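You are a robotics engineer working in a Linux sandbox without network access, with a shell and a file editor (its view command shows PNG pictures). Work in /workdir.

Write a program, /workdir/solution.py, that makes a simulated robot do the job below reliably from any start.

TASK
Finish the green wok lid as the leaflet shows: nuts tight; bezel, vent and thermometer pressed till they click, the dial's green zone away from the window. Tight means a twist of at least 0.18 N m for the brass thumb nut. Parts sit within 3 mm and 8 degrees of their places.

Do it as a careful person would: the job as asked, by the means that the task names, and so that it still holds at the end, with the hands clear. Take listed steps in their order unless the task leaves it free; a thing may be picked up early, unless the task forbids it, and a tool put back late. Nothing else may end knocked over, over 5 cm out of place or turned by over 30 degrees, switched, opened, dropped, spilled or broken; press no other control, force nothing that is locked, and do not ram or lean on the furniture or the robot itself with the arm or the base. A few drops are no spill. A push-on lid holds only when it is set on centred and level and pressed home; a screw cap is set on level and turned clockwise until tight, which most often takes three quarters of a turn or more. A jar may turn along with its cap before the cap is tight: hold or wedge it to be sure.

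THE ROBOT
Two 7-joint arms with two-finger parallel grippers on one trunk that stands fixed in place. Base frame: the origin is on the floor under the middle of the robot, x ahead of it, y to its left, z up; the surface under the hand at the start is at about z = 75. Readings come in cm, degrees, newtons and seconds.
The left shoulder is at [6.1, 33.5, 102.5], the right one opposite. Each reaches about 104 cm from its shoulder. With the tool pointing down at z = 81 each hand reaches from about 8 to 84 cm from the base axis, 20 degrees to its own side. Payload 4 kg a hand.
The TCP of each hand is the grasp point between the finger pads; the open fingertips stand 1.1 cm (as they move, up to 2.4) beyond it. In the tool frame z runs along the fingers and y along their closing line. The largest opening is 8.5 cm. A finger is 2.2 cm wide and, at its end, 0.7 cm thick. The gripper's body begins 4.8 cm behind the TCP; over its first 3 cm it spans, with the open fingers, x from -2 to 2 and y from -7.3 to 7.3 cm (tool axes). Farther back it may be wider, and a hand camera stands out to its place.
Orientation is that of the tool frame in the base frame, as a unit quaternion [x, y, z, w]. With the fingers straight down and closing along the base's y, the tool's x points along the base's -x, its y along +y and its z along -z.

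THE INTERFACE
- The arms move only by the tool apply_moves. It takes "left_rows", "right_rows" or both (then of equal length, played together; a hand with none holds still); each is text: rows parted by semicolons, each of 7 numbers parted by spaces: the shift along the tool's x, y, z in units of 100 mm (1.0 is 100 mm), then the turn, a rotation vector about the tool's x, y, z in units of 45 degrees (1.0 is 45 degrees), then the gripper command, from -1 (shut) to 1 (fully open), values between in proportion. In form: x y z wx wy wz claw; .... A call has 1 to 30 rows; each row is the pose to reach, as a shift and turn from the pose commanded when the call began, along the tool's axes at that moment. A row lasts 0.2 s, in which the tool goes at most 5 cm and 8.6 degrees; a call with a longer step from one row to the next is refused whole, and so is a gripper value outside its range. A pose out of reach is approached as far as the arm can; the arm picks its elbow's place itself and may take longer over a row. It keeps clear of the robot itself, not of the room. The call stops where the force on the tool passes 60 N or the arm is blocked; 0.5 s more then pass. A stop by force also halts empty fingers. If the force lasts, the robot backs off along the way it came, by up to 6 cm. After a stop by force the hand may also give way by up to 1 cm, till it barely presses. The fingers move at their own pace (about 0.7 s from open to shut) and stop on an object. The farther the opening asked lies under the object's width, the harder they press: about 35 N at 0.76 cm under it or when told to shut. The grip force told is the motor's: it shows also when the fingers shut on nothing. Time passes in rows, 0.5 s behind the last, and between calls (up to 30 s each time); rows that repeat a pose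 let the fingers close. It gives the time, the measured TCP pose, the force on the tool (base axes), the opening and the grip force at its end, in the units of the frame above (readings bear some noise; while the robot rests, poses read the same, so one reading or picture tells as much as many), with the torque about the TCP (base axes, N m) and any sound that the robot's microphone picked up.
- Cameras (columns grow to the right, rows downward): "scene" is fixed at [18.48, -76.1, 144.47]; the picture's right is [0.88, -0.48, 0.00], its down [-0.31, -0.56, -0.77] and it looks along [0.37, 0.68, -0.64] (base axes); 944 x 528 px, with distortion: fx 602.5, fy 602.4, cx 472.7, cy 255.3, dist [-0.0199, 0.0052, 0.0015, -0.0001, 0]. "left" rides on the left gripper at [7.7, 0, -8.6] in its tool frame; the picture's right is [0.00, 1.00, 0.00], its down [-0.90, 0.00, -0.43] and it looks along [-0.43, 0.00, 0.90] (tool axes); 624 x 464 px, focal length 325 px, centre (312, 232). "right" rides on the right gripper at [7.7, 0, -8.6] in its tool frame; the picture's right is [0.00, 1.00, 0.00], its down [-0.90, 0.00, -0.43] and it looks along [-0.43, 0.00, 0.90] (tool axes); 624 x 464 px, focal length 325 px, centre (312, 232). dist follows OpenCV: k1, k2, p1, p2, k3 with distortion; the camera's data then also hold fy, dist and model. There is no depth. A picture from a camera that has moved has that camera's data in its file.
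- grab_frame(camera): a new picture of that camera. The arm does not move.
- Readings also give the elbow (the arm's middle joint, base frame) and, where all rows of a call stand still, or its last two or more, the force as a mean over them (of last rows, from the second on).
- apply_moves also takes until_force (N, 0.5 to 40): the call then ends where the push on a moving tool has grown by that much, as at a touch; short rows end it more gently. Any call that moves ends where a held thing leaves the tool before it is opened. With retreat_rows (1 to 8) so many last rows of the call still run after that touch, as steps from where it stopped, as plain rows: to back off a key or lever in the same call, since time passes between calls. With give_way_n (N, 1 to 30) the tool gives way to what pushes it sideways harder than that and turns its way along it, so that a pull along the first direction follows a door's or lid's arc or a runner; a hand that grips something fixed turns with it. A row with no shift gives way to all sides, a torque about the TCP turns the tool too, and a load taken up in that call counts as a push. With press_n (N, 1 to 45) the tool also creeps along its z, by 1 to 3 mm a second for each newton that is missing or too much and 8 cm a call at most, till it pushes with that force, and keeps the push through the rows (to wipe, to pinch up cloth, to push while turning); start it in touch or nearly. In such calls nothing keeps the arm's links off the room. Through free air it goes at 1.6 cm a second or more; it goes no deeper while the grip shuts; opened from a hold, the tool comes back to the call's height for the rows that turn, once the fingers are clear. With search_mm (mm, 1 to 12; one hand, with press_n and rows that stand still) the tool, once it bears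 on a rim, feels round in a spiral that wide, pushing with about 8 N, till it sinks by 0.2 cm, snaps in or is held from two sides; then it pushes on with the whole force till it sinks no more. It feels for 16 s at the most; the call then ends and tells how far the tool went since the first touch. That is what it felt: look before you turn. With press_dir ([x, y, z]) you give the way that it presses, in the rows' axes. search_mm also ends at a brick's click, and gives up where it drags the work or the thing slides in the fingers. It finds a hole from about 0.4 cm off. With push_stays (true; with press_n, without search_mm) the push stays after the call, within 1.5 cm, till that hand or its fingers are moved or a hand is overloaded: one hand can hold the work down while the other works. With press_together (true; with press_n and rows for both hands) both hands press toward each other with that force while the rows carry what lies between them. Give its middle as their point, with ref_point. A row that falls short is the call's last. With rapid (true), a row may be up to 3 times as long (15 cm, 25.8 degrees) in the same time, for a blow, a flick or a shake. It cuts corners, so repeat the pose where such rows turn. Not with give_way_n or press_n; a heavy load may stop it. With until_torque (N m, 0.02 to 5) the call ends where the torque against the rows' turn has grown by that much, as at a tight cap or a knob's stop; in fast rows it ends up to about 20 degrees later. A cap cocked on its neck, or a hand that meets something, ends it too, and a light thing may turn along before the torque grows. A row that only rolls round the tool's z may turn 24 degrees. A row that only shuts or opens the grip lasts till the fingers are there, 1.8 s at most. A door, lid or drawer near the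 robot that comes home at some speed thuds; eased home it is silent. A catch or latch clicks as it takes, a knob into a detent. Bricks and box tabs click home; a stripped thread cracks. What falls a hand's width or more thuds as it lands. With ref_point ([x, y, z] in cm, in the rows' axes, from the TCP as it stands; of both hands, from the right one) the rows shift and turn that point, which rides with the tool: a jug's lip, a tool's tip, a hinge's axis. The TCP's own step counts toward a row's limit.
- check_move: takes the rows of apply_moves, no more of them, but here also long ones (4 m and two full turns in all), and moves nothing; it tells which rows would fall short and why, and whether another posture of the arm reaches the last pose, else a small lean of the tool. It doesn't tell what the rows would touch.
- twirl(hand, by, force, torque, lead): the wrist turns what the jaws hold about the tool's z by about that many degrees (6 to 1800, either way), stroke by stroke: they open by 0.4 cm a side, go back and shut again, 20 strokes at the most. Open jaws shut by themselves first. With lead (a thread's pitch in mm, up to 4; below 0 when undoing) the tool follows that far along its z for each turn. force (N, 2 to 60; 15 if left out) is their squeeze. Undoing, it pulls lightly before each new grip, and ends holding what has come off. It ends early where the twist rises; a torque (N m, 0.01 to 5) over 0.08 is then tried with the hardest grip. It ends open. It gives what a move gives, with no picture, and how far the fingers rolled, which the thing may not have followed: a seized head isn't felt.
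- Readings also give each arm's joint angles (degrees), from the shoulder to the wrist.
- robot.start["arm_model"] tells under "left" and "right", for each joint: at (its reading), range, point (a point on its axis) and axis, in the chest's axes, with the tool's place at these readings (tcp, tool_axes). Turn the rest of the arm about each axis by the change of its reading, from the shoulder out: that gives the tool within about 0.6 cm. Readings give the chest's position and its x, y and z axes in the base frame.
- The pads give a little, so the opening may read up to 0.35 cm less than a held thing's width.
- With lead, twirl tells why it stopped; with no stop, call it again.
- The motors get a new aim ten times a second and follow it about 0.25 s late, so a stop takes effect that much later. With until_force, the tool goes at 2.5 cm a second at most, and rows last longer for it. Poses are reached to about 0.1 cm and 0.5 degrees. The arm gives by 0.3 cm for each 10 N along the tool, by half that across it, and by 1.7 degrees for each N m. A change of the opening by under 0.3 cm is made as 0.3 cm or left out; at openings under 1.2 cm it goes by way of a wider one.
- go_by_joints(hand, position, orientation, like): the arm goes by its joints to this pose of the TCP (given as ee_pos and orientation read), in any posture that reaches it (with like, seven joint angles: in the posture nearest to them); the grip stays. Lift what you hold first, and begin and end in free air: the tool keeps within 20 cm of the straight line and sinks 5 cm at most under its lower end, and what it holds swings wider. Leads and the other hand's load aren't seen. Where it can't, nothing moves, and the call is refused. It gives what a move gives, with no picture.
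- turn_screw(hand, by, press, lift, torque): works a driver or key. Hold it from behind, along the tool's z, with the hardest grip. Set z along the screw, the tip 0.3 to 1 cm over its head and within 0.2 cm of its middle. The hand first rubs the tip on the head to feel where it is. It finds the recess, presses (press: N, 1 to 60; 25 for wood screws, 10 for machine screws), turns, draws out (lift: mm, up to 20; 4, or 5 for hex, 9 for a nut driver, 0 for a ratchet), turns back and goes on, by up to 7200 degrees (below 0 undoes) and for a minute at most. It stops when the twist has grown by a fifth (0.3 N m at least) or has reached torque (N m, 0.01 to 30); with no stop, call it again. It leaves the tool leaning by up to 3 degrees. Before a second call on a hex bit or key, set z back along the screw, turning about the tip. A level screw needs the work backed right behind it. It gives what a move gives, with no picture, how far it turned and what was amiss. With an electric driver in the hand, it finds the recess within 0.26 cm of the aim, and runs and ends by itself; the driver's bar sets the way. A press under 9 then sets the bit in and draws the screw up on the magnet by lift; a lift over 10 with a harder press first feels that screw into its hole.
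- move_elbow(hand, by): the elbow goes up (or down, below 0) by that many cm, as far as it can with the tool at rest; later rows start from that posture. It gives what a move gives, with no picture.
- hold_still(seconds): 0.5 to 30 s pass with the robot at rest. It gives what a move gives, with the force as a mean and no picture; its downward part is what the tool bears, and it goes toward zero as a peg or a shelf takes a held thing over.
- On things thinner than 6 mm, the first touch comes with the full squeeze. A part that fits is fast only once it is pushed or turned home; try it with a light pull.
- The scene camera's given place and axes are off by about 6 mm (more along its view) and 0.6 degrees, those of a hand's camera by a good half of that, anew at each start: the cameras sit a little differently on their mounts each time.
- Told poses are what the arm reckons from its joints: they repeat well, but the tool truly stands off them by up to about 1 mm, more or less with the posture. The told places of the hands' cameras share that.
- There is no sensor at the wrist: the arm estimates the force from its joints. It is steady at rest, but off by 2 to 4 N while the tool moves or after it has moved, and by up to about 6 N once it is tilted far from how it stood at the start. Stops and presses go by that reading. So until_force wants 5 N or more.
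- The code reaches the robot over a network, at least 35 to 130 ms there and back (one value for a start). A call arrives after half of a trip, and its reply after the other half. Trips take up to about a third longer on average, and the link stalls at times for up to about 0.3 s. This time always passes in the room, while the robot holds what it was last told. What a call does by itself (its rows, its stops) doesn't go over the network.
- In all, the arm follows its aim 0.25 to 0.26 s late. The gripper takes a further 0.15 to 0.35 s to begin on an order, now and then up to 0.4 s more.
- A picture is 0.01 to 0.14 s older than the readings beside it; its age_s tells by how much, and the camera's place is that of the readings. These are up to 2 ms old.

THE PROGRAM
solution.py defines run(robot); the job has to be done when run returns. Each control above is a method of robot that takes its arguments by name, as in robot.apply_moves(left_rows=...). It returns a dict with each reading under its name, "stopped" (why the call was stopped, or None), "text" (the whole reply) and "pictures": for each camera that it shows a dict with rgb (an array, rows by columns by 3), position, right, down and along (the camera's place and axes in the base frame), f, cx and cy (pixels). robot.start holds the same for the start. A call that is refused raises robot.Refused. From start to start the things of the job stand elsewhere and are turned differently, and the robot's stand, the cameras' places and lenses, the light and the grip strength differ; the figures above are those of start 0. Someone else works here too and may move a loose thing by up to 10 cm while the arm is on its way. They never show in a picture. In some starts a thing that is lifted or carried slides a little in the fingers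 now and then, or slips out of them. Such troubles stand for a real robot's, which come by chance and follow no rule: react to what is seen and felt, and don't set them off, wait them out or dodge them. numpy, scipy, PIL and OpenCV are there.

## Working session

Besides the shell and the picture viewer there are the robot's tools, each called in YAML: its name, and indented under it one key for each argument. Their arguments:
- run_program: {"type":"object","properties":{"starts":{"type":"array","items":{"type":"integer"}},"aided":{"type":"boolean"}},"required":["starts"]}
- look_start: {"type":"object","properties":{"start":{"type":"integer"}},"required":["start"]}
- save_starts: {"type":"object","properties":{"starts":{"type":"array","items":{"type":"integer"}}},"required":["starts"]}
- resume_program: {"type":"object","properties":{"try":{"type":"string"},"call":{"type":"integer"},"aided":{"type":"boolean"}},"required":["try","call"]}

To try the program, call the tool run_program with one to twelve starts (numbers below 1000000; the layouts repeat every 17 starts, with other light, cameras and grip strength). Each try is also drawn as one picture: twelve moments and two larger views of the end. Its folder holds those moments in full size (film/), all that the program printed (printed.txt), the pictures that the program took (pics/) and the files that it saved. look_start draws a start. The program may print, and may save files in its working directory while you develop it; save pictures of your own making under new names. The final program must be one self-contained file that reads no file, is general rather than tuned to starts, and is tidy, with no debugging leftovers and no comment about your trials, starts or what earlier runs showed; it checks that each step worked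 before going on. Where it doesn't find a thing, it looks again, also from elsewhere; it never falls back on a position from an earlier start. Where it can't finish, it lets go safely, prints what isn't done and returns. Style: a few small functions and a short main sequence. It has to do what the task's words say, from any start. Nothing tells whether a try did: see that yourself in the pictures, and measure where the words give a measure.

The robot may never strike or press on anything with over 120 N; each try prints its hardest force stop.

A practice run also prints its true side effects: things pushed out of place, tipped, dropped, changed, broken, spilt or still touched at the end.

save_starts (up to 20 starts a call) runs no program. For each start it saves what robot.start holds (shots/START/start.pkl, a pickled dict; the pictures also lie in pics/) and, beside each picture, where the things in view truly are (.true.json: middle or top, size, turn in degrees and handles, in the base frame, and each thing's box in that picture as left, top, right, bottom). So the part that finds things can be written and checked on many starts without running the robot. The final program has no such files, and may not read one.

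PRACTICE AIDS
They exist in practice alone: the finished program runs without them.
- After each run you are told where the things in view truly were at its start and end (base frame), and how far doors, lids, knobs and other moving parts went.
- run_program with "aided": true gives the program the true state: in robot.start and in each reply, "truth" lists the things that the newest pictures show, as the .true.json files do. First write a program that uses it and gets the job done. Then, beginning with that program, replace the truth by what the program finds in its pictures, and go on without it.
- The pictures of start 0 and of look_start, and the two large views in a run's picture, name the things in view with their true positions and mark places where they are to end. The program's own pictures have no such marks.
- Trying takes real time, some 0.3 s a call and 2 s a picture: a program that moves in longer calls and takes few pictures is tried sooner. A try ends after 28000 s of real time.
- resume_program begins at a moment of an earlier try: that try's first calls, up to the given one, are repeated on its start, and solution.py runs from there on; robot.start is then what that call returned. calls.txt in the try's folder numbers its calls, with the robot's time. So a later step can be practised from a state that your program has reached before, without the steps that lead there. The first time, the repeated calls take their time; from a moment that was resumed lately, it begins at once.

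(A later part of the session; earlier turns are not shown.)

```bash
cd /workdir; cat src/g_*.py src/h_*.py
```

```text
# ---------------------------------------------------------------- finding things

def ramp(values, none, full):
    return np.clip((values - none) / (full - none), 0, 1)


COLOURS = {
    'orange': lambda light, red, blue: ramp(red + 0.2 * blue, 0.1, 0.2) * ramp(blue, -0.1, -0.25),
    'red': lambda light, red, blue: ramp(red, 0.3, 0.55) * ramp(blue, -0.3, -0.1),
    'brass': lambda light, red, blue: (ramp(blue - 0.4 * np.maximum(light, 0), -0.15, -0.35)
                                       * ramp(red + 0.2 * blue, 0.16, 0.08)),
    'beech': lambda light, red, blue: ramp(0.6 * light + 3 * red - 0.3 * blue, -0.02, 0.3) * ramp(red, 0.3, 0.2),
    'pine': lambda light, red, blue: ramp(light + 2 * red, -0.15, 0.3) * ramp(red, -0.1, -0.05),
    'glass': lambda light, red, blue: ramp(red, -0.13, -0.2) * ramp(red, -0.5, -0.36) * ramp(light, -0.3, -0.1),
    'white': lambda light, red, blue: (ramp(blue, 0.08, 0.18) * ramp(abs(red + 0.13), 0.12, 0.06)
                                       * ramp(light, -0.55, -0.25)),
    'dial': lambda light, red, blue: (ramp(np.maximum(blue, 0.4 * abs(red) * (light > 0.1)), 0.08, 0.18)
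                                      * ramp(light + np.maximum(red, 0), -0.6, -0.25)),
    'black': lambda light, red, blue: (ramp(blue - 0.35 * light, 0.22, 0.38) * ramp(abs(red + 0.08), 0.35, 0.2)
                                       * ramp(light, 0, -0.2)),
    'print': lambda light, red, blue: ramp(np.maximum(blue, -red), 0.08, 0.16),
    'green': lambda light, red, blue: ramp(red, -0.2, -0.4),
}


def level_grid(middle, half, cell):
    """Points on a level plane; rows run along x and columns along y."""
    xs, ys = [np.arange(-round(h / cell), round(h / cell) + 1) * cell for h in np.broadcast_to(half, 2)]
    return np.stack(np.meshgrid(xs, ys, 0.0, indexing='ij'), axis=-1)[:, :, 0] + middle


def colour_map(view, colour, grid, others=()):
    """At each point: 0.5 where the view shows the colour, -0.5 where it shows another, 0 where it shows nothing."""
    seen = unhidden(grid, view, others)
    likeness = COLOURS[colour](*cv2.split(view.sample(view.tints, view.project(grid))))
    return (likeness - 0.5) * seen, seen


def outline(shape, where, grid, eye):
    """Which points of a grid the shape covers or lies behind, as seen from a point."""
    beyond = (grid + 12 * unit(grid - eye)).reshape(-1, 3)
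    return shape.hides(apply(inverse(where), beyond), apply(inverse(where), eye)).reshape(grid.shape[:2])


def contrast(colours, seen, inside, rim=3):
    """For each shift of an outline, how much more of the colour lies inside it than close round it."""
    disc = cv2.getStructuringElement(cv2.MORPH_ELLIPSE, (2 * rim + 1,) * 2)
    around = cv2.dilate(inside.astype(np.uint8), disc) > inside

    def mean(mask):
        total, count = [cv2.filter2D(np.float32(image), -1, np.float32(mask), borderType=cv2.BORDER_CONSTANT)
                        for image in (colours, seen)]
        return total / np.maximum(count, 0.7 * mask.sum() + 1)

    return mean(inside) - mean(around)


def likely_spots(solid, colour, views, ground, headings=(0,), cell=0.25, count=8):
    """The points and headings at which the colour makes a patch like the solid's top, the likeliest first."""
    grid = level_grid([62, 0, 0], (36, 58), cell)
    grid[..., 2] = ground.under(grid)[..., 0] + solid.middle[2]
    colours, seen = np.sum([colour_map(view, colour, grid) for view in views], axis=0)
    patch = level_grid(solid.middle, solid.span + 5 * cell, cell)
    outlines = [outline(solid, pose(axes=turn(UP, angle)), patch, 500 * UP) for angle in headings]
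    scores = np.array([contrast(colours / np.maximum(seen, 1), seen > 0, inside) for inside in outlines])
    best, spots = scores.max(axis=0), []
    while len(spots) < count and best.max() > 0.2:
        at = np.unravel_index(best.argmax(), best.shape)
        spots.append((grid[at], headings[scores[:, at[0], at[1]].argmax()]))
        best[np.linalg.norm((grid - grid[at])[..., :2], axis=-1) < solid.span] = 0
    return spots


def nearest_views(views, solid, where, others=(), count=3):
    """The views that show the most of a solid, from near and from above."""
    points = apply(where, solid.points[::7] + (solid.middle - solid.points[::7]) * 0.1)
    shares = [unhidden(points + 0.5 * UP, view, others).mean() for view in views]
    worth = [share ** 3 / np.sum((view.eye - where[:3, 3]) ** 2) for share, view in zip(shares, views)]
    return [views[i] for i in np.argsort(worth)[::-1][:count] if shares[i] > 0.4 and worth[i] > 0.3 * max(worth)]


class Surroundings:
    """What some views show of a part's colour round a point."""

    def __init__(self, name, point, views, others):
        self.name, self.shape, self.views = name, SHAPES[name], views
        self.cell = np.clip(self.shape.span / 14, 0.1, 0.2)
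        self.grid = level_grid(point, np.hypot(self.shape.span, self.shape.height / 2) + 1.7, self.cell)
        self.maps = [colour_map(view, KINDS[name].colour, self.grid, others) for view in views]
        self.offsets = self.grid - point

    def match(self, where, reach=1.2):
        """The part at this pose, moved level by as far as the reach to where its colour fits best."""
        scores = np.mean([contrast(*colours, outline(self.shape, where, self.grid, view.eye))
                          for colours, view in zip(self.maps, self.views)], axis=0)
        scores[np.linalg.norm(self.offsets, axis=-1) > reach] = -1
        at = np.unravel_index(scores.argmax(), scores.shape)
        return Thing(self.name, shifted(where, self.offsets[at]), scores[at])


def resting(shape, axes, point, ground, overhang=0.45):
    """The pose in which the shape lies with its middle over the point. Its rim may touch what stands beside it."""
    where = pose(point - axes @ shape.middle, axes)
    points, core = apply(where, shape.points), np.append(shape.core, 0)
    inward = (apply(where, np.clip(shape.points, -core, core) + shape.middle) - points) * [1, 1, 0]
    points += unit(inward) * np.minimum(np.linalg.norm(inward, axis=1, keepdims=True), overhang)
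    return shifted(where, (ground.under(points)[:, 0] - points[:, 2]).max() * UP)


def dial_turned(where, views):
    """The thermometer's pose, turned about its axis so that its y points at the green zone if a view shows that."""
    ring = apply(where, ring_edges([0, 0, SHAPES['thermometer'].height], 1.26, 120)[:, :3])
    views = [view for view in views if angle_between(view.eye - ring.mean(axis=0), where[:3, 2]) < 75]
    if not views:
        return where
    tints = np.mean([view.sample(view.tints, view.project(ring)[None])[0] for view in views], axis=0)
    zones = np.zeros((120, 3))
    zones[-10:], zones[:17], zones[17:43], zones[43:70] = (0, 1, 0), (0, 1, 0), (0, -1, -1), (0, -0.5, 1)
    scores = [np.sum(np.roll(zones - zones.mean(axis=0), shift, axis=0) * tints) for shift in range(120)]
    return where @ pose(axes=turn(UP, 3 * np.argmax(scores)))


def ways_to_lie(shape, where, ground):
    """The pose set down on the ground and, where that is uneven, also tipped as far as it would go."""
    middle, axes = apply(where, shape.middle), where[:3, :3]
    ways = [resting(shape, axes, middle, ground)]
    if np.ptp(ground.under(apply(where, shape.points))[:, 0]) > 0.1:
        tips = [turn(turn(UP, a)[0], by) for a in range(0, 360, 15) for by in range(0, 31, 3)]
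        tipped = min((resting(shape, tip @ axes, middle, ground, 0) for tip in tips),
                     key=lambda at: apply(at, shape.middle)[2])
        if angle_between(tipped[:3, 2], axes[:, 2]) > 4:
            ways.append(tipped)
    return ways


def refined(where, near, others, loose=False):
    """The part, fitted from this pose to the edges in the views and scored by edges and colour."""
    if near.name == 'thermometer':
        where = dial_turned(where, near.views)
    scale = max(view.focal / np.linalg.norm(view.eye - where[:3, 3]) for view in near.views)
    reaches = np.maximum(np.array([0.35, 0.25, 0.15, 0.1, 0]) * scale, 2).round()
    spin = 6 if near.shape.long or near.name == 'thermometer' or 35 < tilt(where) < 145 else 0.1
    slack = [0.4, 0.4, 0.1, 1, 1, spin] if loose else [0.4, 0.4, 0.02, 0.1, 0.1, spin]
    where, met = fit(near.shape, where, near.views, slack, reaches, others=others)
    return Thing(near.name, where, met + near.match(where, 0).score)


def best_reading(name, point, angle, views, ground, others):
    """Of the ways in which a part may be lying at about this point, the one that the views bear out best."""
    shape, kind = SHAPES[name], KINDS[name]
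    views = nearest_views(views, shape, pose(point - shape.middle, turn(UP, angle)), others)
    near, found = Surroundings(name, point, views, others), []
    for rest, lift in itertools.product(kind.rests if views else (), (0, STAND_TOP * UP) if name == 'shield' else (0,)):
        angles = angle + np.array([-4, 0, 4]) if shape.long else range(0, 360, 20 if rest % 180 else 360)
        poses = [shifted(resting(shape, turn(UP, a) @ turn([1, 0, 0], rest), point, ground), lift) for a in angles]
        for match in sorted(map(near.match, poses), key=lambda part: -part.score)[:1 if shape.long else 3]:
            for tipped, where in enumerate(ways_to_lie(shape, match.where, ground) if match.score > 0.2 else ()):
                found.append(refined(shifted(where, lift), near, others, tipped))
                found[-1].score -= 0.05 * bool(rest % 180)
    best = max(found, key=lambda part: part.score, default=Thing(name, pose(point)))
    rival = max((part.score for part in found if abs(tilt(part.where) - tilt(best.where)) > 30), default=0)
    on_lid = ground.under(point)[0] > TABLE + 3
    return replace(best, sure=best.score > max(rival + 0.12, SURE) and not on_lid)


def propped(part, views, ground, others):
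    """The part as it would lie with one side on something else, tipped as the views bear out best."""
    near = Surroundings(part.name, part.middle, views, others)
    tips = [turn(part.where[:3, :3] @ turn(UP, angle)[0], by) for angle in range(0, 360, 45) for by in (10, 22)]
    poses = [near.match(resting(part.shape, tip @ part.where[:3, :3], part.middle, ground)).where for tip in tips]
    best = max((refined(where, near, others, loose=True) for where in poses), key=lambda found: found.score)
    return replace(best, score=best.score - 0.15)


def find_parts(name, views, ground, others):
    shape = SHAPES[name]
    spots = likely_spots(shape, KINDS[name].colour, views, ground, range(0, 180, 10 if shape.long else 180))
    return [best_reading(name, *spot, views, ground, others) for spot in spots]


def find_patch(name, colour, views, headings):
    """A large thing, placed where its first solid makes the best patch of its colour."""
    spots = likely_spots(SHAPES[name].members[0][0], colour, views, Relief([]), headings, count=1)
    if not spots:
        raise Setback(f'the {name} is not to be seen')
    return Thing(name, pose([*spots[0][0][:2], TABLE], turn(UP, spots[0][1])))


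def fitted_all_round(thing, shape, views, angles, likely=()):
    """The thing, fitted to the views from the one of these turns about the vertical that suits them best."""
    points = apply(thing.where, shape.members[0][0].points[::5])
    views = sorted(views, key=lambda view: -view.shows(points).mean())[:3]
    slack = [1, 1, 0.005, 0.02, 0.02, 6]
    turned = [thing.where @ pose(axes=turn(UP, angle)) for angle in angles]
    rough = sorted((fit(shape, where, views[:2], slack, (10, 8, 6, 4)) for where in turned), key=lambda pair: -pair[1])
    fits = [fit(shape, where @ pose(axes=turn(UP, angle)), views, slack, (6, 5, 4, 3, 2, 2))
            for angle in (0, -3, 3) for where, _ in rough[:5]]
    for guess in *likely, *[where for where, _ in fits[:5]]:
        if best_met(fits)[1] < WELL_MET:
            fits.append(fit_from_round_about(shape, guess, views, slack))
    return Thing(thing.name, *best_met(fits), shape)


# ---------------------------------------------------------------- keeping track of the table

LOOKOUTS = [(50, 38, 0), (50, 10, 0), (68, 16, 25), (68, 40, 25)]


class Bench:
    """The arms and what is known of the table: the lid with what is mounted on it, the fixtures and the loose parts."""

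    def __init__(self, robot):
        self.arms = [Arm(robot, side) for side in ('left', 'right')]
        self.lid, self.fixtures, self.parts, self.done, self.tours = None, {}, [], [], 0

    @property
    def holder(self):
        return next((arm for arm in self.arms if arm.load), None)

    @property
    def wanted(self):
        return [step.name for step in STEPS if step not in self.done]

    @property
    def assembly(self):
        return Group(*SHAPES['lid'].members, *[(SHAPES[step.name], (*step.spot, step.seat)) for step in self.done])

    @property
    def flat_lid(self):
        return pose([*self.lid.where[:2, 3], TABLE], turn(UP, heading(self.lid.where[:3, 0])))

    @property
    def ground(self):
        return Relief([self.lid, self.fixtures['board']])

    def things(self, but=None):
        return [thing for thing in (self.lid, *self.fixtures.values(), *self.parts) if thing and thing is not but]

    def relief(self, but=None):
        return Relief(self.things(but))

    def tick_off(self, step):
        self.done.append(step)
        self.lid.shape = self.assembly

    def forget_one(self, step):
        """The step's part is on its place: no find there is a loose part, nor is one more of its kind than are left."""
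        self.parts = [part for part in self.parts if distance(part.where, step.on(self.lid)) > 1.4]
        alike = sorted((part for part in self.parts if part.name == step.name), key=lambda part: -part.score)
        for part in alike[self.wanted.count(step.name) - 1:]:
            self.parts.remove(part)

    def go(self, arm, tool):
        """Takes one arm to a pose, once the other is out of its way."""
        relief = self.relief()
        for other in self.arms:
            if other is not arm:
                other.park(relief)
        arm.travel(tool, relief)

    def park(self):
        for arm in self.arms:
            arm.park(self.relief())

    def tour(self):
        """Pictures of the whole table, each time from other places than the last."""
        back, inward = np.array([(0, 0), (3, -6), (4, 7)][self.tours % 3])
        self.tours += 1
        views = []
        for arm, (x, y, pitch) in itertools.product(self.arms, LOOKOUTS):
            arm.width = arm.width if arm.load else FULL_OPENING
            self.go(arm, pose([x - back, (y - inward) * arm.sign, TABLE + 26], tool_axes(180, pitch)))
            views.append(arm.look())
        return views

    def survey(self):
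        """Finds everything afresh."""
        views, last_seen, angles = self.tour(), [], range(0, 360, 10)
        if self.lid:
            last_seen, angles = [self.flat_lid], heading(self.lid.where[:3, 0]) + np.arange(-40, 41, 10)
        lid = fitted_all_round(find_patch('lid', 'green', views, (0,)), self.assembly, views, angles, last_seen)
        board = find_patch('board', 'pine', views, range(0, 180, 10))
        board = fitted_all_round(board, board.shape, views, (0, 180))
        note('survey lid %.2f' % lid.score, fmt(lid.where), 'board %.2f' % board.score, fmt(board.where))  #D
        if lid.score < BARELY_MET:
            raise Setback('the lid is not made out')
        self.lid = lid
        self.fixtures.update(board=board, leaflet=find_patch('leaflet', 'print', views, range(-10, 11, 2)))
        self.find_loose_parts(views)

    def find_loose_parts(self, views):
        """Keeps the clearest finds of each kind, as many as are still to be mounted."""
        found = [replace(part, score=RECOGNISED + 0.1, sure=False) for part in self.parts if part.camouflaged]
        wanted, ground, self.parts = self.wanted, self.ground, []
        if self.holder:
            wanted.remove(self.holder.load.name)
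        mounted = [Thing(step.name, step.on(self.lid)) for step in self.done]
        found += [part for name in dict.fromkeys(wanted) for part in find_parts(name, views, ground, self.things())]
        for part in sorted(found, key=lambda part: -part.score):
            alike = [other for other in mounted if KINDS[other.name].colour == KINDS[part.name].colour]
            taken = any(other.covers(part.middle) or part.covers(other.middle) for other in self.parts)
            taken |= any(other.covers(part.middle) for other in alike)
            if part.score > FAINT: note('   ', part.name, '%.2f' % part.score, fmt(part.where), 'sure' * bool(part.sure), 'x' * bool(taken or part.name not in wanted))  #D
            if part.score > FAINT and part.name in wanted and not taken:
                wanted.remove(part.name)
                self.parts.append(part)
                if part.name == 'shield' and part.score > SURE and part.where[2, 3] > TABLE + 1:
                    self.fixtures.setdefault('stand', Thing('stand', part.where))

    def views_of(self, point):
        """Two close pictures of a point, from different sides."""
        aims = itertools.product(range(0, 360, 15), (-25, 0, 25))
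        tools = np.array([pose(point, tool_axes(*aim)) @ pose([0.5, 0, -8.5]) for aim in aims])
        lifts = np.maximum(self.relief().lift_needed(tools, hand_points(FULL_OPENING))[:, -1], 0)
        tools[:, 2, 3] += lifts
        rays = (tools @ MOUNT)[:, :3, 2]
        costs = np.array([arm.strain(tools) + lifts + distance(arm.tool, tools[0]) / 100 for arm in self.arms])
        costs = costs[:, :, None] + costs[:, None] + np.abs(angle_between(rays[:, None], rays) - 65) / 8
        index, *pair = np.unravel_index(costs.argmin(), costs.shape)
        if not np.isfinite(costs.min()):
            raise Setback('it is out of reach')
        arm, views = self.arms[index], []
        arm.width = FULL_OPENING
        for tool in tools[pair]:
            self.go(arm, tool)
            views.append(arm.look())
        return views

    def scrutinise(self, part):
        """Makes sure from nearby where a part is and how it lies."""
        views = self.views_of(part.middle)
        self.parts.remove(part)
        seen = best_reading(part.name, part.middle, heading(part.where[:3, 0]), views, self.ground, self.things())
        if not seen.sure:
            seen = max(seen, propped(seen, views, self.ground, self.things()), key=lambda found: found.score)
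        note('scrutinised', part.name, '%.2f' % seen.score, fmt(seen.where), 'tilt %.0f' % tilt(seen.where), seen.sure)  #D
        if not seen.bears_out(part):
            raise Setback(f'the {part.name} is not where it seemed to be')
        self.parts.append(replace(seen, sure=True))

    def follow_lid(self, views, others=()):
        """Measures the lid again, since it slides a little under the work."""
        where, met = fit_from_round_about(self.lid.shape, self.flat_lid, views, [0.4, 0.4, 0.15, 0.2, 0.2, 1.5], others)
        note('lid met %.2f' % met, fmt(where))  #D
        if met < BARELY_MET:
            raise Setback('the lid is not where it was')
        self.lid.where = where
```

```bash
cd /workdir; cat src/i_*.py; cat dev/drop.py; cat build.sh
```

```text
# ---------------------------------------------------------------- taking a part

def sighted(bench, arm, part):
    """The part, measured once more from where the hand is."""
    others = bench.things(but=part)
    near = Surroundings(part.name, part.middle, [arm.look()], others)
    guesses = part.where, near.match(part.where).where
    fits = [refined(where, near, others, loose=3 < tilt(where) < 177) for where in guesses]
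    seen = max(fits, key=lambda found: found.score)
    note('sighted %.2f' % seen.score, seen.where[:3, 3] - part.where[:3, 3], fmt(seen.where))  #D
    if not seen.bears_out(part) or distance(seen.where, part.where) > 1:
        raise Setback(f'the {part.name} is not where it was')
    return seen


def inspect_load(arm):
    """Measures how the part sits in the fingers, where it may have slid or tipped. Gives the picture."""
    load, view = arm.load, arm.look()
    axis = view.tool[:3, :3] @ load.held[:3, 2]
    across = unit(np.cross(view.tool[:3, 1], axis))
    roll = 4 if load.shape.long or KINDS[load.name].wall else 0.5
    slack = [0.25, 0.03, 0.12, roll, 3, 4 if load.name == 'thermometer' else 0.3]
    tips, view.held, fits = pose([0, 0, fingertip(load.width) - 0.4]), [], []
    for x, z, pitch in itertools.product((0, -0.4, 0.4), (0, 0.4), (0, -12, 12)):
        guess = view.tool @ tips @ pose([x, 0, z], turn([0, 1, 0], pitch)) @ inverse(tips) @ load.held
        where, met = fit(load.shape, guess, [view], slack, (5, 4, 3, 2, 2), np.c_[across, np.cross(axis, across), axis])
        fits.append(Thing(load.name, where, met + 0.2 * (not fits)))
        if fits[0].score > WELL_MET + 0.2:
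            break
    view.held = [max(fits, key=lambda part: part.score)]
    old = load.held  #D
    load.held = inverse(view.tool) @ view.held[0].where
    note('held', load.name, 'met %.2f' % (fits[0].score - .2), 'best %d %.2f' % (fits.index(view.held[0]), max([0] + [f.score for f in fits[1:]])), 'moved', load.held[:3, 3] - old[:3, 3], Rotation.from_matrix(load.held[:3, :3] @ old[:3, :3].T).as_rotvec(degrees=True), 'w', arm.opening)  #D
    return view


def grip(arm, load, tool):
    """Closes the fingers at this pose, or else a little deeper. Tells by how much they had to go deeper."""
    for deeper in 0, 0.5:
        arm.lower(arm.tool[2, 3] - tool[2, 3] + deeper)
        if arm.tool[2, 3] > tool[2, 3] + 0.4:
            raise Setback(f'something is in the way of the {load.name}')
        arm.open_to(0 if KINDS[load.name].locks else load.width - SQUEEZE)
        if abs(arm.opening - load.width) < 0.5:
            return deeper
        arm.open_to(max(arm.opening, load.width) + CLEARANCE)
    raise Setback(f'the fingers did not get the {load.name}')


def pick(bench, plan):
    """Takes the part up, unless it proves to be turned otherwise than the plan has it."""
    arm, load = plan.arm, plan.load
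    arm.width = load.width + CLEARANCE
    bench.go(arm, shifted(plan.pick, 4.5 * UP))
    plan.part.where = sighted(bench, arm, plan.part).where
    tool = plan.part.where @ inverse(load.held)
    if angle_between(tool[:3, 1], plan.pick[:3, 1]) < 15:
        arm.settle(shifted(tool, 2 * UP))
        if not grip(arm, load, tool):
            load.held[[0, 2], 3] = (inverse(arm.tool) @ plan.part.where)[[0, 2], 3]
        arm.load = load
        bench.parts.remove(plan.part)
        arm.rise(4)
        inspect_load(arm)


def plan_fetch(bench, step):
    """The easiest way to take one of the parts that a step needs, straight to the lid if that can be done."""
    parts = [part for part in bench.parts if part.name == step.name]
    plans = []
    for part in parts:
        relief = bench.relief(but=part)
        ways = (plan_move(bench.arms, relief, part, goal) for goal in goals(step, bench.lid, relief, tilt(part.where)))
        plan = next(filter(None, ways), None)
        if plan:
            plans.append(replace(plan, cost=plan.cost + 50 * (plan.goal.step is not step) + 100 * (part.score < SURE)))
    if not plans:
        raise Setback(f'the {step.name} cannot be taken' if parts else f'the {step.name} is not to be seen')
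    return cheapest(plans)


def fetch(bench, step):
    """Gets a part for the step into one of the hands."""
    for _ in range(5):
        plan = plan_fetch(bench, step)
        if plan.part.sure: note('===== fetch', step.name, plan.arm.side, 'cost %.1f' % plan.cost, 'from', fmt(plan.part.where), 'held', fmt(plan.load.held), 'leans %.0f %.0f' % (leans(plan.pick), leans(plan.place)))  #D
        if plan.part.sure:
            pick(bench, plan)
        else:
            bench.scrutinise(plan.part)
        if bench.holder:
            return bench.holder
    raise Setback(f'the {step.name} is not made out')


# ---------------------------------------------------------------- setting it

TWISTS = 0.22, 0.28    # N m, for the nuts
PUSHES = 33, 40        # N, for the parts that click
MOST_MISSES = 2        # a part that would not go in so often is taken anew


def route(bench, arm, step):
    """Where the part in the fingers goes: onto the lid if it is held well for that, else onto the table."""
    relief, load = bench.relief(), arm.load
    options = [goal for goal in goals(step, bench.lid, relief, load.tilted)
               if not goal.step or load.misses < MOST_MISSES]
    options.append(replace(table_goal(load.name, 180 - tilt(load.held), relief), drop=1.5))
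    plan = next(filter(None, (cheapest([plan_place(arm, relief, load, goal)]) for goal in options)), None)
    if not plan:
        raise Setback(f'there is no room for the {load.name}')
    note('route', 'seat' if plan.goal.step is step else 'hole' if plan.goal.step else 'table', 'cost %.1f drop %.2f lean %.0f' % (plan.cost, plan.drop, leans(plan.place)))  #D
    return plan


def release(arm):
    """Lets go. Gives the part as it was left."""
    load, arm.load = arm.load, None
    part = Thing(load.name, arm.tool @ load.held, SURE)
    arm.open_to(load.width + CLEARANCE)
    return part


def set_down(bench, plan):
    arm, where = plan.arm, plan.place @ plan.load.held
    bench.go(arm, shifted(plan.place, (plan.drop + 3) * UP))
    inspect_load(arm)
    arm.settle(shifted(where @ inverse(arm.load.held), (plan.drop + 1) * UP))
    arm.lower(1.3, stride=0.15)
    bench.parts.append(release(arm))
    arm.rise(4)


def seating_pose(bench, plan):
    """The tool's pose that has the load on its seat, by the latest measurements of both."""
    held = plan.arm.load.held
    seat, planned = levelled(plan.goal.step.on(bench.lid)), levelled(plan.place @ held)
    if plan.load.shape.long:
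        seat = seat @ pose(axes=turn(UP, 180 * (seat[:3, 0] @ planned[:3, 0] < 0)))
    elif not plan.goal.keyed:
        seat[:3, :3] = planned[:3, :3]
    return seat @ inverse(held)


def line_up(bench, plan):
    """Brings the load to just above its place. Gives the tool's pose that seats it, or None if it has slid too far."""
    arm, step = plan.arm, plan.goal.step
    high = max(step.entry + 3.3, STUD_TOP + 1) - step.seat
    bench.go(arm, shifted(plan.place, high * UP) @ pose([0, 3 * plan.load.shape.long, 0]))
    for above in 1.4, 0.4:
        view = inspect_load(arm)
        if above > 1 or not plan.load.shape.long:
            bench.follow_lid([view])
        tool = seating_pose(bench, plan)
        if angle_between(tool[:3, 2], plan.place[:3, 2]) > 7 or not suits(arm.load, plan.goal):
            return None
        arm.settle(shifted(tool, (step.depth + above) * UP))
    return tool


def enter(plan, tool):
    """Lowers the load, and feels for the way on wherever it bears on a rim. Tells whether it went in."""
    arm, step = plan.arm, plan.goal.step
    enough = plan.drop + KINDS[step.name].proud

    def left():
        return arm.tool[2, 3] - tool[2, 3]

    arm.lower(left() - plan.drop + 0.2)
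    note('after lower: left %.2f' % left(), 'lateral', (arm.tool - tool)[:2, 3])  #D
    for _ in range(2):
        if left() > enough:
            arm.play(np.array([arm.tool] * 5), press_n=10, search_mm=3, press_dir=(-UP @ arm.tool[:3, :3]).tolist())
            note('after search: left %.2f' % left(), 'lateral', (arm.tool - tool)[:2, 3])  #D
        if left() < enough + 0.3:
            return True
    return left() < step.depth - 1.5


def tighten(arm):
    """Screws down the nut between the fingers. The hardest twist is a short one, lest the lid turn along."""
    for _ in range(6):
        stopped = arm.twirl(720, TWISTS[0])
        if stopped:
            arm.locked = int('torque' in stopped)
            break
    if arm.locked > 0:
        arm.twirl(20, TWISTS[1])


def insert(bench, plan, step):
    """Sets the load on the lid, and pushes or screws it home if that is its own place. Tells whether it is there."""
    arm, load = plan.arm, plan.load
    tool = line_up(bench, plan)
    if tool is None or not enter(plan, tool):
        load.misses += 1
        arm.rise(3)
        return False
    if step.name == 'nut':
        arm.load = None
        tighten(arm)
    else:
        if KINDS[step.name].locks and plan.goal.step is step:
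            arm.push(arm.tool[2, 3] - tool[2, 3], PUSHES[0])
            note('after push: left %.2f' % (arm.tool - tool)[2, 3], arm.locked > 0)  #D
        release(arm)
    arm.rise(load.shape.height + 3)
    return True


# ---------------------------------------------------------------- making sure that it is home

def seen_in_place(bench, step, views):
    """The part as it shows on its seat, or above it and perhaps cocked."""
    bench.follow_lid(views, [Thing(step.name, step.on(bench.lid))])
    shape, seat, dial = SHAPES[step.name], step.on(bench.lid), step.name == 'thermometer'
    found = []
    for by in (0, 11, 40)[:2 + (step.spot in STUDS)]:
        tips = [turn(turn(UP, angle)[0], by) for angle in range(0, 360, 45 if by else 360)]
        for gap, tip in itertools.product(np.arange(0, step.depth + 0.4, 0.3), tips):
            pivot = min(step.depth, gap + shape.height / 2)
            where = seat @ pose(pivot * UP, tip) @ pose((gap - pivot) * UP)
            where, met = fit(shape, dial_turned(where, views) if dial else where, views,
                             [0.06, 0.06, 0.15, 3, 3, 5 if dial else 0.3], others=[bench.lid])
            found.append(Thing(step.name, where, met - 0.02 * gap))
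        part = max(found, key=lambda part: part.score)
        if part.score > 0.55:
            break
    colour = Surroundings(step.name, part.middle, views, [bench.lid]).match(part.where, 0).score
    note('in place? met %.2f colour %.2f' % (part.score, colour), fmt(inverse(seat) @ part.where), len(found), np.array([f.score for f in found[:8]]))  #D
    return replace(part, score=part.score + colour, sure=True)


def empty_hand_over(bench, step, gap, width, depth, pitches=range(-30, 31, 10)):
    """Brings an empty hand over a part on the lid, to take it so deep below its top. Gives the plan for that."""
    goal, relief, plans = replace(seat_goal(step, bench.lid), keyed=False), bench.relief(), []
    for arm, pitch in itertools.product(bench.arms, pitches):
        lowest_edge = pose([-0.7 * np.sign(pitch), 0, fingertip(width)], tool_axes(0, pitch).T)
        as_if_held = Load(step.name, lowest_edge @ pose((depth - SHAPES[step.name].height) * UP), width)
        plan = plan_place(arm, relief, as_if_held, goal)
        plans.append(replace(plan, cost=plan.cost + distance(arm.tool, plan.place) / 10))
    plan = cheapest(plans)
    if not plan:
        raise Setback(f'the hand does not get at the {step.name}')
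    note('empty hand', plan.arm.side, 'cost %.1f' % plan.cost, 'lean %.0f' % (180 - tilt(plan.place)))  #D
    plan.arm.width = width
    bench.go(plan.arm, shifted(plan.place, (gap + depth + 3) * UP))
    plan.arm.settle(shifted(plan.place, (gap + depth + 0.5) * UP))
    return plan


def drive_home(bench, step, gap, force):
    """Screws a nut down further, or pushes any other part with the fingertips. Gives a picture, and the gap it felt."""
    radius, felt = SHAPES[step.name].radius, np.inf
    if step.name == 'nut':
        arm = empty_hand_over(bench, step, gap, 2 * radius + CLEARANCE, 0.85, [0]).arm
        arm.lower(1.35)
        tighten(arm)
    else:
        width = 1.2 if step.spot in STUDS else 2 * radius - 1.5 if step.name in ('seal', 'bezel') else 0
        plan = empty_hand_over(bench, step, gap, width, 0)
        arm = plan.arm
        arm.push(gap + 0.5, force if KINDS[step.name].locks else force / 3)
        felt = arm.tool[2, 3] - plan.place[2, 3]
        note('felt %.2f' % felt)  #D
    arm.rise(4)
    arm.open_to(2 * radius + CLEARANCE)
    return arm.look(), felt


def turn_dial(bench, step, gap, by):
    """Takes the thermometer by its rim and turns it where it stands. Gives a picture."""
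    width, seat = 2 * SHAPES[step.name].radius, step.on(bench.lid)
    arm = empty_hand_over(bench, step, gap, width + CLEARANCE, 0.8).arm
    arm.lower(1.3)
    arm.open_to(width - SQUEEZE)
    turns = [seat @ pose(axes=turn(UP, angle)) @ inverse(seat) for angle in np.linspace(0, np.clip(by, -20, 20), 8)]
    arm.play(np.array(turns + turns[-1:]) @ arm.tool, until_torque=0.5)
    arm.open_to(width + CLEARANCE)
    arm.rise(4)
    return arm.look()


def secure(bench, step, views):
    """Checks a part on the lid and helps it home. Tells whether it is; if not, it counts as loose again."""
    felt, locks, forces = np.inf, KINDS[step.name].locks, list(PUSHES)
    for _ in range(6):
        part = seen_in_place(bench, step, views)
        if part.score < FAINT:
            raise Setback(f'the {step.name} is not on its place')
        bench.forget_one(step)
        off = inverse(step.on(bench.lid)) @ part.where
        gap, twist = max(off[2, 3], 0), heading(off[:3, 0]) * (step.name == 'thermometer')
        locked = sum(arm.locked for arm in bench.arms) > 0
        down = abs(felt) < 0.3 or (gap < 0.3 + 0.3 * (locked and step.name != 'nut') and tilt(off) < 6)
        if down and (locked or not locks) and abs(twist) < 5:
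            return True
        if not forces or (step.name == 'thermometer' and gap > 1.4 and (abs(twist) > 5 or tilt(off) > 6)):
            break
        if abs(twist) > 3:
            views = [turn_dial(bench, step, gap, -twist)]
        else:
            *views, felt = drive_home(bench, step, gap, forces.pop(0))
    bench.parts.append(part)
    return False


def draw_lid_nearer(bench, step):
    """A nut is turned with the tool upright. Where no arm reaches that far, the lid is slid nearer by its bar."""
    tool = pose(step.on(bench.lid)[:3, 3] + 4 * UP, tool_axes(0))
    excess = min(arm.posture(tool[None])[0][0] for arm in bench.arms) - EASY_REACH
    if excess > 0:
        bar = next(done for done in bench.done if done.name == 'bar')
        width, way = 2.8, [-min(excess + 1.2, 3.5), 0, 0]
        arm = empty_hand_over(bench, bar, 0, width + CLEARANCE, 1).arm
        arm.lower(1.5)
        arm.open_to(width - SQUEEZE)
        arm.follow(between(arm.tool, shifted(arm.tool, way), 0, 0.3))
        arm.open_to(width + CLEARANCE)
        arm.rise(5)
        bench.lid.where = shifted(bench.lid.where, way)
        bench.follow_lid([arm.look()])


# ---------------------------------------------------------------- the job

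MOST_MOVES = 12


def advance(bench, step):
    """Takes a step's part one move further. Tells whether it is home."""
    if step.name == 'nut' and not bench.holder:
        draw_lid_nearer(bench, step)
    arm = bench.holder or fetch(bench, step)
    plan = route(bench, arm, step)
    if not plan.goal.step:
        set_down(bench, plan)
        return False
    return insert(bench, plan, step) and secure(bench, step, [arm.look()])


def take_stock(bench, step):
    """Looks at everything afresh. If the step's part is not on the table, tells whether it is home on the lid."""
    bench.park()
    bench.survey()
    seat = step.on(bench.lid)
    loose = [part for part in bench.parts
             if part.name == step.name and part.score > SURE and distance(part.where, seat) > 1.4]
    if bench.holder or len(loose) >= bench.wanted.count(step.name):
        return False
    views = bench.views_of(apply(seat, SHAPES[step.name].middle))
    return seen_in_place(bench, step, views).score > FAINT and secure(bench, step, views)


def mount(bench, step):
    """Gets one part home, in as many moves as it takes. Tells whether it did."""
    move = advance if bench.lid else take_stock
    for arm in bench.arms:
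        arm.locked = 0
    for _ in range(MOST_MOVES):
        try:
            if move(bench, step):
                bench.tick_off(step)
                note('DONE', step.name)  #D
                return True
            move = advance
        except Setback as setback:
            print(f'{step.name}: {setback}')
            note('SETBACK', step.name, setback)  #D
            move = take_stock
    return False


def let_go(bench, step):
    """Sets down what is still held: on a free spot if the hand gets there, else on whatever is below it."""
    arm = bench.holder
    if arm:
        arm.load.misses = MOST_MISSES
        try:
            set_down(bench, route(bench, arm, step))
        except Setback as setback:
            print(f'{step.name}: {setback}')
    if bench.holder:
        arm.lower(arm.tool[2, 3] - TABLE)
        release(arm)


def run(robot):
    bench = Bench(robot)
    try:
        for arm in bench.arms:
            arm.go_home_by_joints()
        for step in STEPS:
            if not mount(bench, step):
                let_go(bench, step)
                break
        bench.park()
    except Setback as setback:
        print(f'Stopped, as {setback}.')
    print('Not done: ' + ', '.join(bench.wanted) if bench.wanted else 'The lid is finished.')

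# recovery test: the fingers are opened at a random moment of the carry
import random
RNG = random.Random(); COUNT = [None]; DROPPED = {}; CUR = [None]; LAST = [None]
CHOSEN = []
_pick, _play, _mount = pick, Arm.play, mount
def pick(bench, plan):
    COUNT[0] = RNG.randint(2, 17) if CUR[0] not in DROPPED and CUR[0].name in CHOSEN else None
    DROPPED.setdefault(CUR[0], 0)
    _pick(bench, plan)
def play(self, tools, **options):
    if options: COUNT[0] = None if self.load else COUNT[0]
    if not self.load or COUNT[0] is None: return _play(self, tools, **options)
    if COUNT[0] >= len(tools):
        COUNT[0] -= len(tools); return _play(self, tools, **options)
    k, COUNT[0] = COUNT[0], None
    tools = np.concatenate([tools, [tools[-1]] * 3])[:min(k + 4, 30)]
    steps = inverse(self.tool) @ tools
    w = np.where(np.arange(len(steps)) >= k, self.load.width + 0.6, self.width)
    rows = np.c_[steps[:, :3, 3] / 10, Rotation.from_matrix(steps[:, :3, :3]).as_rotvec(degrees=True) / 45, np.clip(2 * w / FULL_OPENING - 1, -1, 1)]
    name, self.load, self.width = self.load.name, None, w[-1]
    self.call('apply_moves', **{f'{self.side}_rows': ';'.join(' '.join(f'{v:.5f}' for v in r) for r in rows)})
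    note('TESTDROP', name)
    raise Setback(f'the {name} was let fall for the test')
Arm.play = play
def mount(bench, step):
    CUR[0] = step
    if step.name == LAST[0] or max(a.readings['time'] for a in bench.arms) > 1350: note('END OF TEST'); return False
    if _mount(bench, step): return True
    note('FAILED', step.name); print('FAILED', step.name)
    return False
_run2 = run
def run(robot):
    RNG.seed(str(robot.start['left_ee_pos']) + str(robot.start['right_ee_pos']) + str(robot.start['pictures']['left']['rgb'].sum()))
    if RNG.random() < 0.7:
        CHOSEN[:] = 'bezel', 'thermometer', 'grommet', 'valve'; LAST[0] = 'washer'
    else:
        CHOSEN[:] = 'washer', 'shield', 'post', 'bar', 'nut'; LAST[0] = 'seal'; STEPS[:] = STEPS[6:] + STEPS[:6]
    _run2(robot)
#!/bin/bash
# build.sh [dev files...] : without arguments builds the final program
cd /workdir
if [ $# -eq 0 ]; then cat src/[a-z]_*.py | grep -v '#D$' > solution.py; else cat src/[a-z]_*.py "$@" > solution.py; fi
python3 -m py_compile solution.py && wc -l solution.py
```

```bash
cd /workdir; ls runs | grep 018; cat /tmp/ctx.py; cat dev/lib.py; cat dev/head.py
```

```text
018_start100
018_start85
018_start86
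018_start87
018_start88
018_start89
018_start91
018_start92
018_start93
018_start95
018_start97
018_start99
import sys,re
# ctx.py run pattern before after [nth] : log without the survey's weak finds and moves of the tour
run,pat,b,a=sys.argv[1],sys.argv[2],int(sys.argv[3]),int(sys.argv[4]); nth=int(sys.argv[5]) if len(sys.argv)>5 else 1
L=[l.rstrip() for l in open(f'/workdir/runs/{run}/log.txt') if not re.search(r' x$',l.rstrip()) and ' look ' not in l]
i=[k for k,l in enumerate(L) if re.search(pat,l)][nth-1]
for l in L[max(i-b,0):i+a+1]:
    l=re.sub(r"(left|right) joints allow.*?\]|apply |_rows| Tz \S+|press_dir=\[[^]]*\]|stops so far.*",'',l); l=re.sub(r'stopped in row \d+ \(\w+ hand\): the force on the tool changed.*','TOUCH',l)
    print(re.sub(' +',' ',l)[:230])
import sys, glob, pickle, types, time
sys.path.insert(0,'/workdir/dev')
import geo
from geo import load, sheet, gam
for f in sorted(glob.glob('/workdir/src/[a-y]_*.py')): exec(compile(open(f).read(),f,'exec'))
np.set_printoptions(precision=3, suppress=True, linewidth=170)
def mounts(start):
    return {s:calibrate(start['pictures'][s],start[s+'_opening'])[0] for s in ('left','right')}
def view_of(p,M,side=None):
    if 'p' in p: tool=pose(p['p'],p['R'])
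    else: tool=pose(p['position'],np.c_[p['right'],p['down'],p['along']])@inverse(MOUNT)
    v=View(p,tool,M[p.get('side',side)],p.get('w',8.5)); v.raw=p['rgb']; return v
def crop(v,X,hw,hh,z,items=(),g=.7):
    u=np.round(v.project(np.asarray(X,float))).astype(int); im=cv2.copyMakeBorder(v.raw,300,300,300,300,0); u=np.clip(u,-100,700)
    c=gam(cv2.resize(im[300+u[1]-hh:300+u[1]+hh,300+u[0]-hw:300+u[0]+hw],None,fx=z,fy=z,interpolation=cv2.INTER_CUBIC),g)
    for sh,T in items:
        for q in v.project(visible_edges(sh,T,v)[:,:3]): cv2.circle(c,tuple(np.round((q-u+[hw,hh]+.5)*z-.5).astype(int).tolist()),1 if z>2.2 else 0,(255,0,255),-1)
    return c
import os
if os.path.exists('/workdir/v/a.png'): os.remove('/workdir/v/a.png')
def run_views(run):
    f=open(f'/workdir/runs/{run}/views.pkl','rb'); out=[]
    files=[p for p in sorted(glob.glob(f'/workdir/runs/{run}/pics/*.png'),key=lambda p:int(os.path.basename(p).split('_')[0])) if not os.path.basename(p).startswith('000')]
    while True:
        try: m=pickle.load(f)
        except Exception: break
        m['file']=files[len(out)]; out.append(m)
    return out
def mview(m):
    rgb=cv2.imread(m['file'])[:,:,::-1].copy()
    v=View(dict(rgb=rgb,f=m['f'],cx=m['c'][0],cy=m['c'][1]),m['tool'],m['mount'],m['opening']); v.raw=rgb; v.meta=m; return v
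def over(v,items,others=(),g=.7,z=1):
    im=gam(cv2.resize(v.raw,None,fx=z,fy=z,interpolation=cv2.INTER_CUBIC),g)
    for sh,T in items:
        for q in v.project(visible_edges(sh,T,v,others)[:,:3]): cv2.circle(im,tuple(np.round((q+.5)*z-.5).astype(int).tolist()),0,(255,0,255),-1)
    return im
NAMES={'orange window seal':'seal','window pane':'pane','heat shield':'shield','beech lid bar':'bar','white heat washer':'washer','black lid post':'post','window bezel':'bezel','black vent grommet':'grommet','red steam valve':'valve','lid thermometer':'thermometer','brass thumb nut':'nut'}
def true_pose(t):
    n=NAMES[t['name']]; R=turn(UP,t['yaw'])@turn([1,0,0],t['tilt'] if t['tilt']>170 else 0)
    return n,pose(np.array(t['centre'])-R@[0,0,SHAPES[n].height/2],R)
def dataset(s,pat='*'):
    d=f'/workdir/runs/006_start{s}/'; M=mounts(load(d+'start.pkl')); out=[]
    for f in sorted(glob.glob(d+pat+'.pkl')):
        b=os.path.basename(f)[:-4]
        if b in('start','truth'): continue
        v=view_of(load(f),M); v.name=b; out.append(v)
    return out,load(d+'truth.pkl')
DS=(17,19,23,24,25,27,29,30)
def fixtures(T):
    l=[t for t in T if t['name']=='green wok lid'][0]; lid=pose([*l['centre'][:2],75],turn(UP,l['yaw']))
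    sh=[t for t in T if t['name']=='heat shield'][0]; o=np.round((np.array(sh['centre'])-[75.8,-31.5,76.2])/5)*5
    lf=[t for t in T if t['name']=='wok lid leaflet'][0]
    return [Thing('lid',lid),Thing('board',pose(o+[65.2,19.5,75])),Thing('leaflet',pose([lf['centre'][0]-7.5,lf['centre'][1],75],turn(UP,lf['yaw']+90)))]
import json
class R:
    def __init__(s,st): s.start=st
def world(s):
    st=load(f'shots/{s}/start.pkl'); T={}
    for f in glob.glob(f'shots/{s}/pics/*.true.json'):
        for t in json.load(open(f))['things']: T[t['name'],tuple(t['centre'])]=t
    T=list(T.values())
    if not any(t['name']=='wok lid leaflet' for t in T): T.append(dict(name='wok lid leaflet',centre=[89,-6,0],yaw=-90))
    arms=[Arm(R(st),sd) for sd in('left','right')]
    fix=fixtures(T); parts=[Thing(*true_pose(t)) for t in T if t['name'] in NAMES]
    for p in parts:
        if p.name=='shield': fix.append(Thing('stand',p.where)); p.where[2,3]=76.2
        elif p.name in('seal','pane'): p.where[2,3]=76.8
        else: p.where=ways_to_lie(p.shape,p.where,Relief(fix[:2]))[-1]
    if s==13:
        g=[p for p in parts if p.name=='grommet'][0]; g.where=resting(g.shape,turn(UP,30)@turn([1,0,0],90),g.middle,Relief([]))
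    return arms,fix,parts
def note(*a): print(*a)
def fmt(T): return '%s ax%s h%.1f' % (T[:3, 3].round(2), (T[:2, 2] * 57.3).round(1), heading(T[:3, 0]))
def bench_of(run, lid, done):
    b=Bench(R(load(f'/workdir/runs/{run}/start.pkl'))); b.done=STEPS[:done]; b.lid=Thing('lid',pose([*lid[:2],75],turn(UP,lid[2])),1,b.assembly); return b
import pickle, time
np.set_printoptions(precision=2, suppress=True, linewidth=200)
LOG = open('log.txt', 'w', buffering=1)
VIEWS = open('views.pkl', 'wb')
NV = [0]
def note(*a):
    print(*a, file=LOG)
def fmt(T): return '%s ax%s h%.1f' % (T[:3, 3], T[:2, 2] * 57.3, heading(T[:3, 0]))
class Proxy:
    def __init__(s, robot):
        s.r, s.start, s.Refused, s.truth, s.n = robot, robot.start, robot.Refused, {}, 0
        s.seen(robot.start)
        pickle.dump({k: v for k, v in robot.start.items()}, open('start.pkl', 'wb'))
    def seen(s, r):
        if r.get('truth'): s.last = r['truth']
    def __getattr__(s, name):
        def f(**kw):
            s.n += 1
            r = getattr(s.r, name)(**kw); s.seen(r)
            side = kw.get('hand') or kw.get('camera') or ('left' if 'left_rows' in kw else 'right')
            o = {k: (v.count(';') + 1 if k.endswith('rows') and isinstance(v, str) else np.round(v, 2).tolist() if isinstance(v, (list, float)) else v) for k, v in kw.items()}
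            if name == 'grab_frame': note('  #%d look %s v%d' % (s.n, side, NV[0])); return r
            if side + '_ee_pos' not in r: note('  #%d' % s.n, name, r['text'][:300]); return r
            g = lambda k: np.array(r[side + '_' + k])
            extra = [l for l in r['text'].split('\n') if l and not l.startswith(('left_', 'right_', 'time', 'chest', 'truth'))]
            note('  #%d t%.0f' % (s.n, r['time']), name[:5], *['%s=%s' % kv for kv in o.items() if kv[0] not in ('position', 'orientation')], g('ee_pos'), 'F', g('contact_force').round(0), 'Tz %.2f' % g('torque')[2], 'w%.2f/%.0f' % (g('opening'), g('grasp_force')), 'q', g('joint angles').round(0).astype(int), '|', r['stopped'] or '', ' '.join(extra)[:400])
            return r
        return f
_look = Arm.look
def look(self):
    v = _look(self); v.index = NV[0]; NV[0] += 1
    pickle.dump(dict(call=self.robot.n, side=self.side, tool=v.tool, mount=v.mount, opening=v.opening, f=v.focal, c=v.centre, load=self.load and (self.load.name, self.load.held), truth=getattr(self.robot, 'last', None)), VIEWS); VIEWS.flush()
    return v
Arm.look = look
_run = run
def run(robot):
    _run(Proxy(robot))
```

```bash
cd /workdir; for s in 93 99; do echo "=== $s"; python3 /tmp/ctx.py 018_start$s "fell short" 14 4 | cut -c1-230; done
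```

```text
=== 93
 post 1.55 [ 36.34 -37.08 74.99] ax[ 0.01 -0. ] h0.0 sure
 post 1.54 [ 64.83 -36.21 74.98] ax[0.01 0.01] h-0.0 sure
 valve 1.42 [52.82 5.73 75. ] ax[ 0. -0.] h0.0
 nut 1.42 [ 37.77 -14.21 75. ] ax[-0. -0.] h-0.0 sure
 bar 1.39 [ 59.08 -50.42 75. ] ax[-0. -0.01] h16.2 sure
 grommet 1.32 [36.73 53.19 76.5 ] ax[ 0. -0.] h0.0
 #281 t664 right=11 [ 44.22 -53.38 98.1 ] F [1. 0. 1.] w8.51/0 q [-38 21 -14 94 6 66 -6] | 
 #282 t667 left=11 [40.66 52.15 83.1 ] F [ 0. 0. -1.] w8.48/0 q [-30 44 -19 94 26 70 14] | 
 #284 t672 left=22 [36.56 53.62 84.15] F [-0. -1. -0.] w8.48/0 q [-31 26 4 118 -3 37 -68] | 
scrutinised grommet 1.44 [36.75 53.32 76.48] ax[-0. 0.] h0.0 tilt 180 True
===== fetch grommet right cost 69.4 from [36.75 53.32 76.48] ax[-0. 0.] h0.0 held [ 0.21 -0. 1.97] ax[-49.62 -0. ] h59.2 leans 60 30
 #286 t678 left=15 [44. 53.54 98.01] F [-1. -2. -1.] w8.48/0 q [-40 21 -15 94 6 65 -5] | 
 #287 t684 right=16 [39.16 5.18 89.53] F [0. 0. 1.] w3.43/0 q [ 49 29 -21 114 69 41 -112] | 
 #288 t686 right=16 [36.03 42.51 89.29] F [-0. 1. 0.] w3.43/0 q [ 74 60 -17 64 86 48 -102] | right hand out of reach, approached as far as the arm can: row 10 (row 10: the arm would meet the other arm; short by 1.8 cm and 2.0 degr
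SETBACK grommet the right arm did not get through: it fell short
 #289 t693 right=28 [ 44.1 -53.43 97.84] F [0. 0. 0.] w3.43/0 q [-35 21 -9 94 3 65 -3] | 
 #290 t695 left=8 [ 49.91 37.93 101. ] F [ 0. -1. -1.] w8.48/0 q [-23 22 -24 88 9 72 -2] | 
 #292 t698 left=10 [ 50.01 10.05 101.05] F [-1. -1. -1.] w8.48/0 q [ 11 30 -27 77 13 76 -38] | 
 #294 t700 left=8 [ 68.05 16.1 101.05] F [-0. -1. 0.] w8.48/0 q [ 7 33 -21 76 26 52 -35] | 
=== 99
 shield 1.76 [ 75.77 -31.47 76.18] ax[0. 0.] h89.9 sure
 bar 1.72 [ 64.83 -36.03 74.98] ax[ 0.01 -0.01] h102.1 sure
 washer 1.64 [ 44.5 -41.62 75. ] ax[0. 0.] h0.0 sure
 nut 1.61 [ 54.27 -36.34 74.99] ax[-0. 0.01] h0.0 sure
 washer 1.60 [ 52.19 -27.74 75. ] ax[ 0. -0.01] h0.0 sure
 post 1.53 [ 57.36 -28.15 75. ] ax[ 0. -0.] h0.0 sure
 valve 1.53 [48.36 2.05 74.99] ax[0. 0.] h-0.0 sure
 nut 1.52 [ 85. -38.62 74.99] ax[-0. -0.] h-0.0 sure
 post 1.30 [ 46.87 -12.69 75.02] ax[0.01 0. ] h-0.0 sure
 grommet 1.22 [70.8 12.55 75.8 ] ax[-0. -0.] h-0.0 sure
 thermometer 1.19 [42.1 32.42 78.57] ax[-0.01 0.01] h0.0 sure
===== fetch thermometer right cost 61.7 from [42.1 32.42 78.57] ax[-0.01 0.01] h0.0 held [ 1.56 -0. 0.05] ax[-43.89 0. ] h-0.0 leans 50 40
 #145 t371 right=23 [41.03 32.46 86.53] F [ 2. 1. -1.] w5.00/0 q [ 87 66 19 52 38 60 -98] | right hand out of reach, approached as far as the arm can: row 21 (row 21: the arm would meet the other arm; short by 2.4 cm and 0.0 degre
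 #146 t372 right=3 [41.02 32.45 86.53] F [ 2. 1. -0.] w5.00/0 q [ 87 66 19 52 38 60 -99] | right hand out of reach, approached as far as the arm can: row 1 (row 1: the arm would meet the other arm; short by 1.5 cm and 0.0 degrees)
SETBACK thermometer the right arm did not get through: it fell short
 #147 t378 right=26 [ 43.68 -53.49 97.91] F [ 1. 2. -1.] w5.00/0 q [ -9 21 27 95 -10 66 11] | 
 #148 t380 left=8 [ 50.11 37.99 101.03] F [-0. 1. -2.] w8.53/0 q [-26 23 -28 88 11 72 -4] | 
 #150 t383 left=10 [ 49.98 9.99 101.07] F [-0. 1. -1.] w8.53/0 q [ 9 31 -32 76 16 77 -40] | 
 #152 t385 left=8 [ 67.96 16.01 101.04] F [ 0. -0. 0.] w8.53/0 q [ 5 34 -24 75 28 53 -36] | 
```

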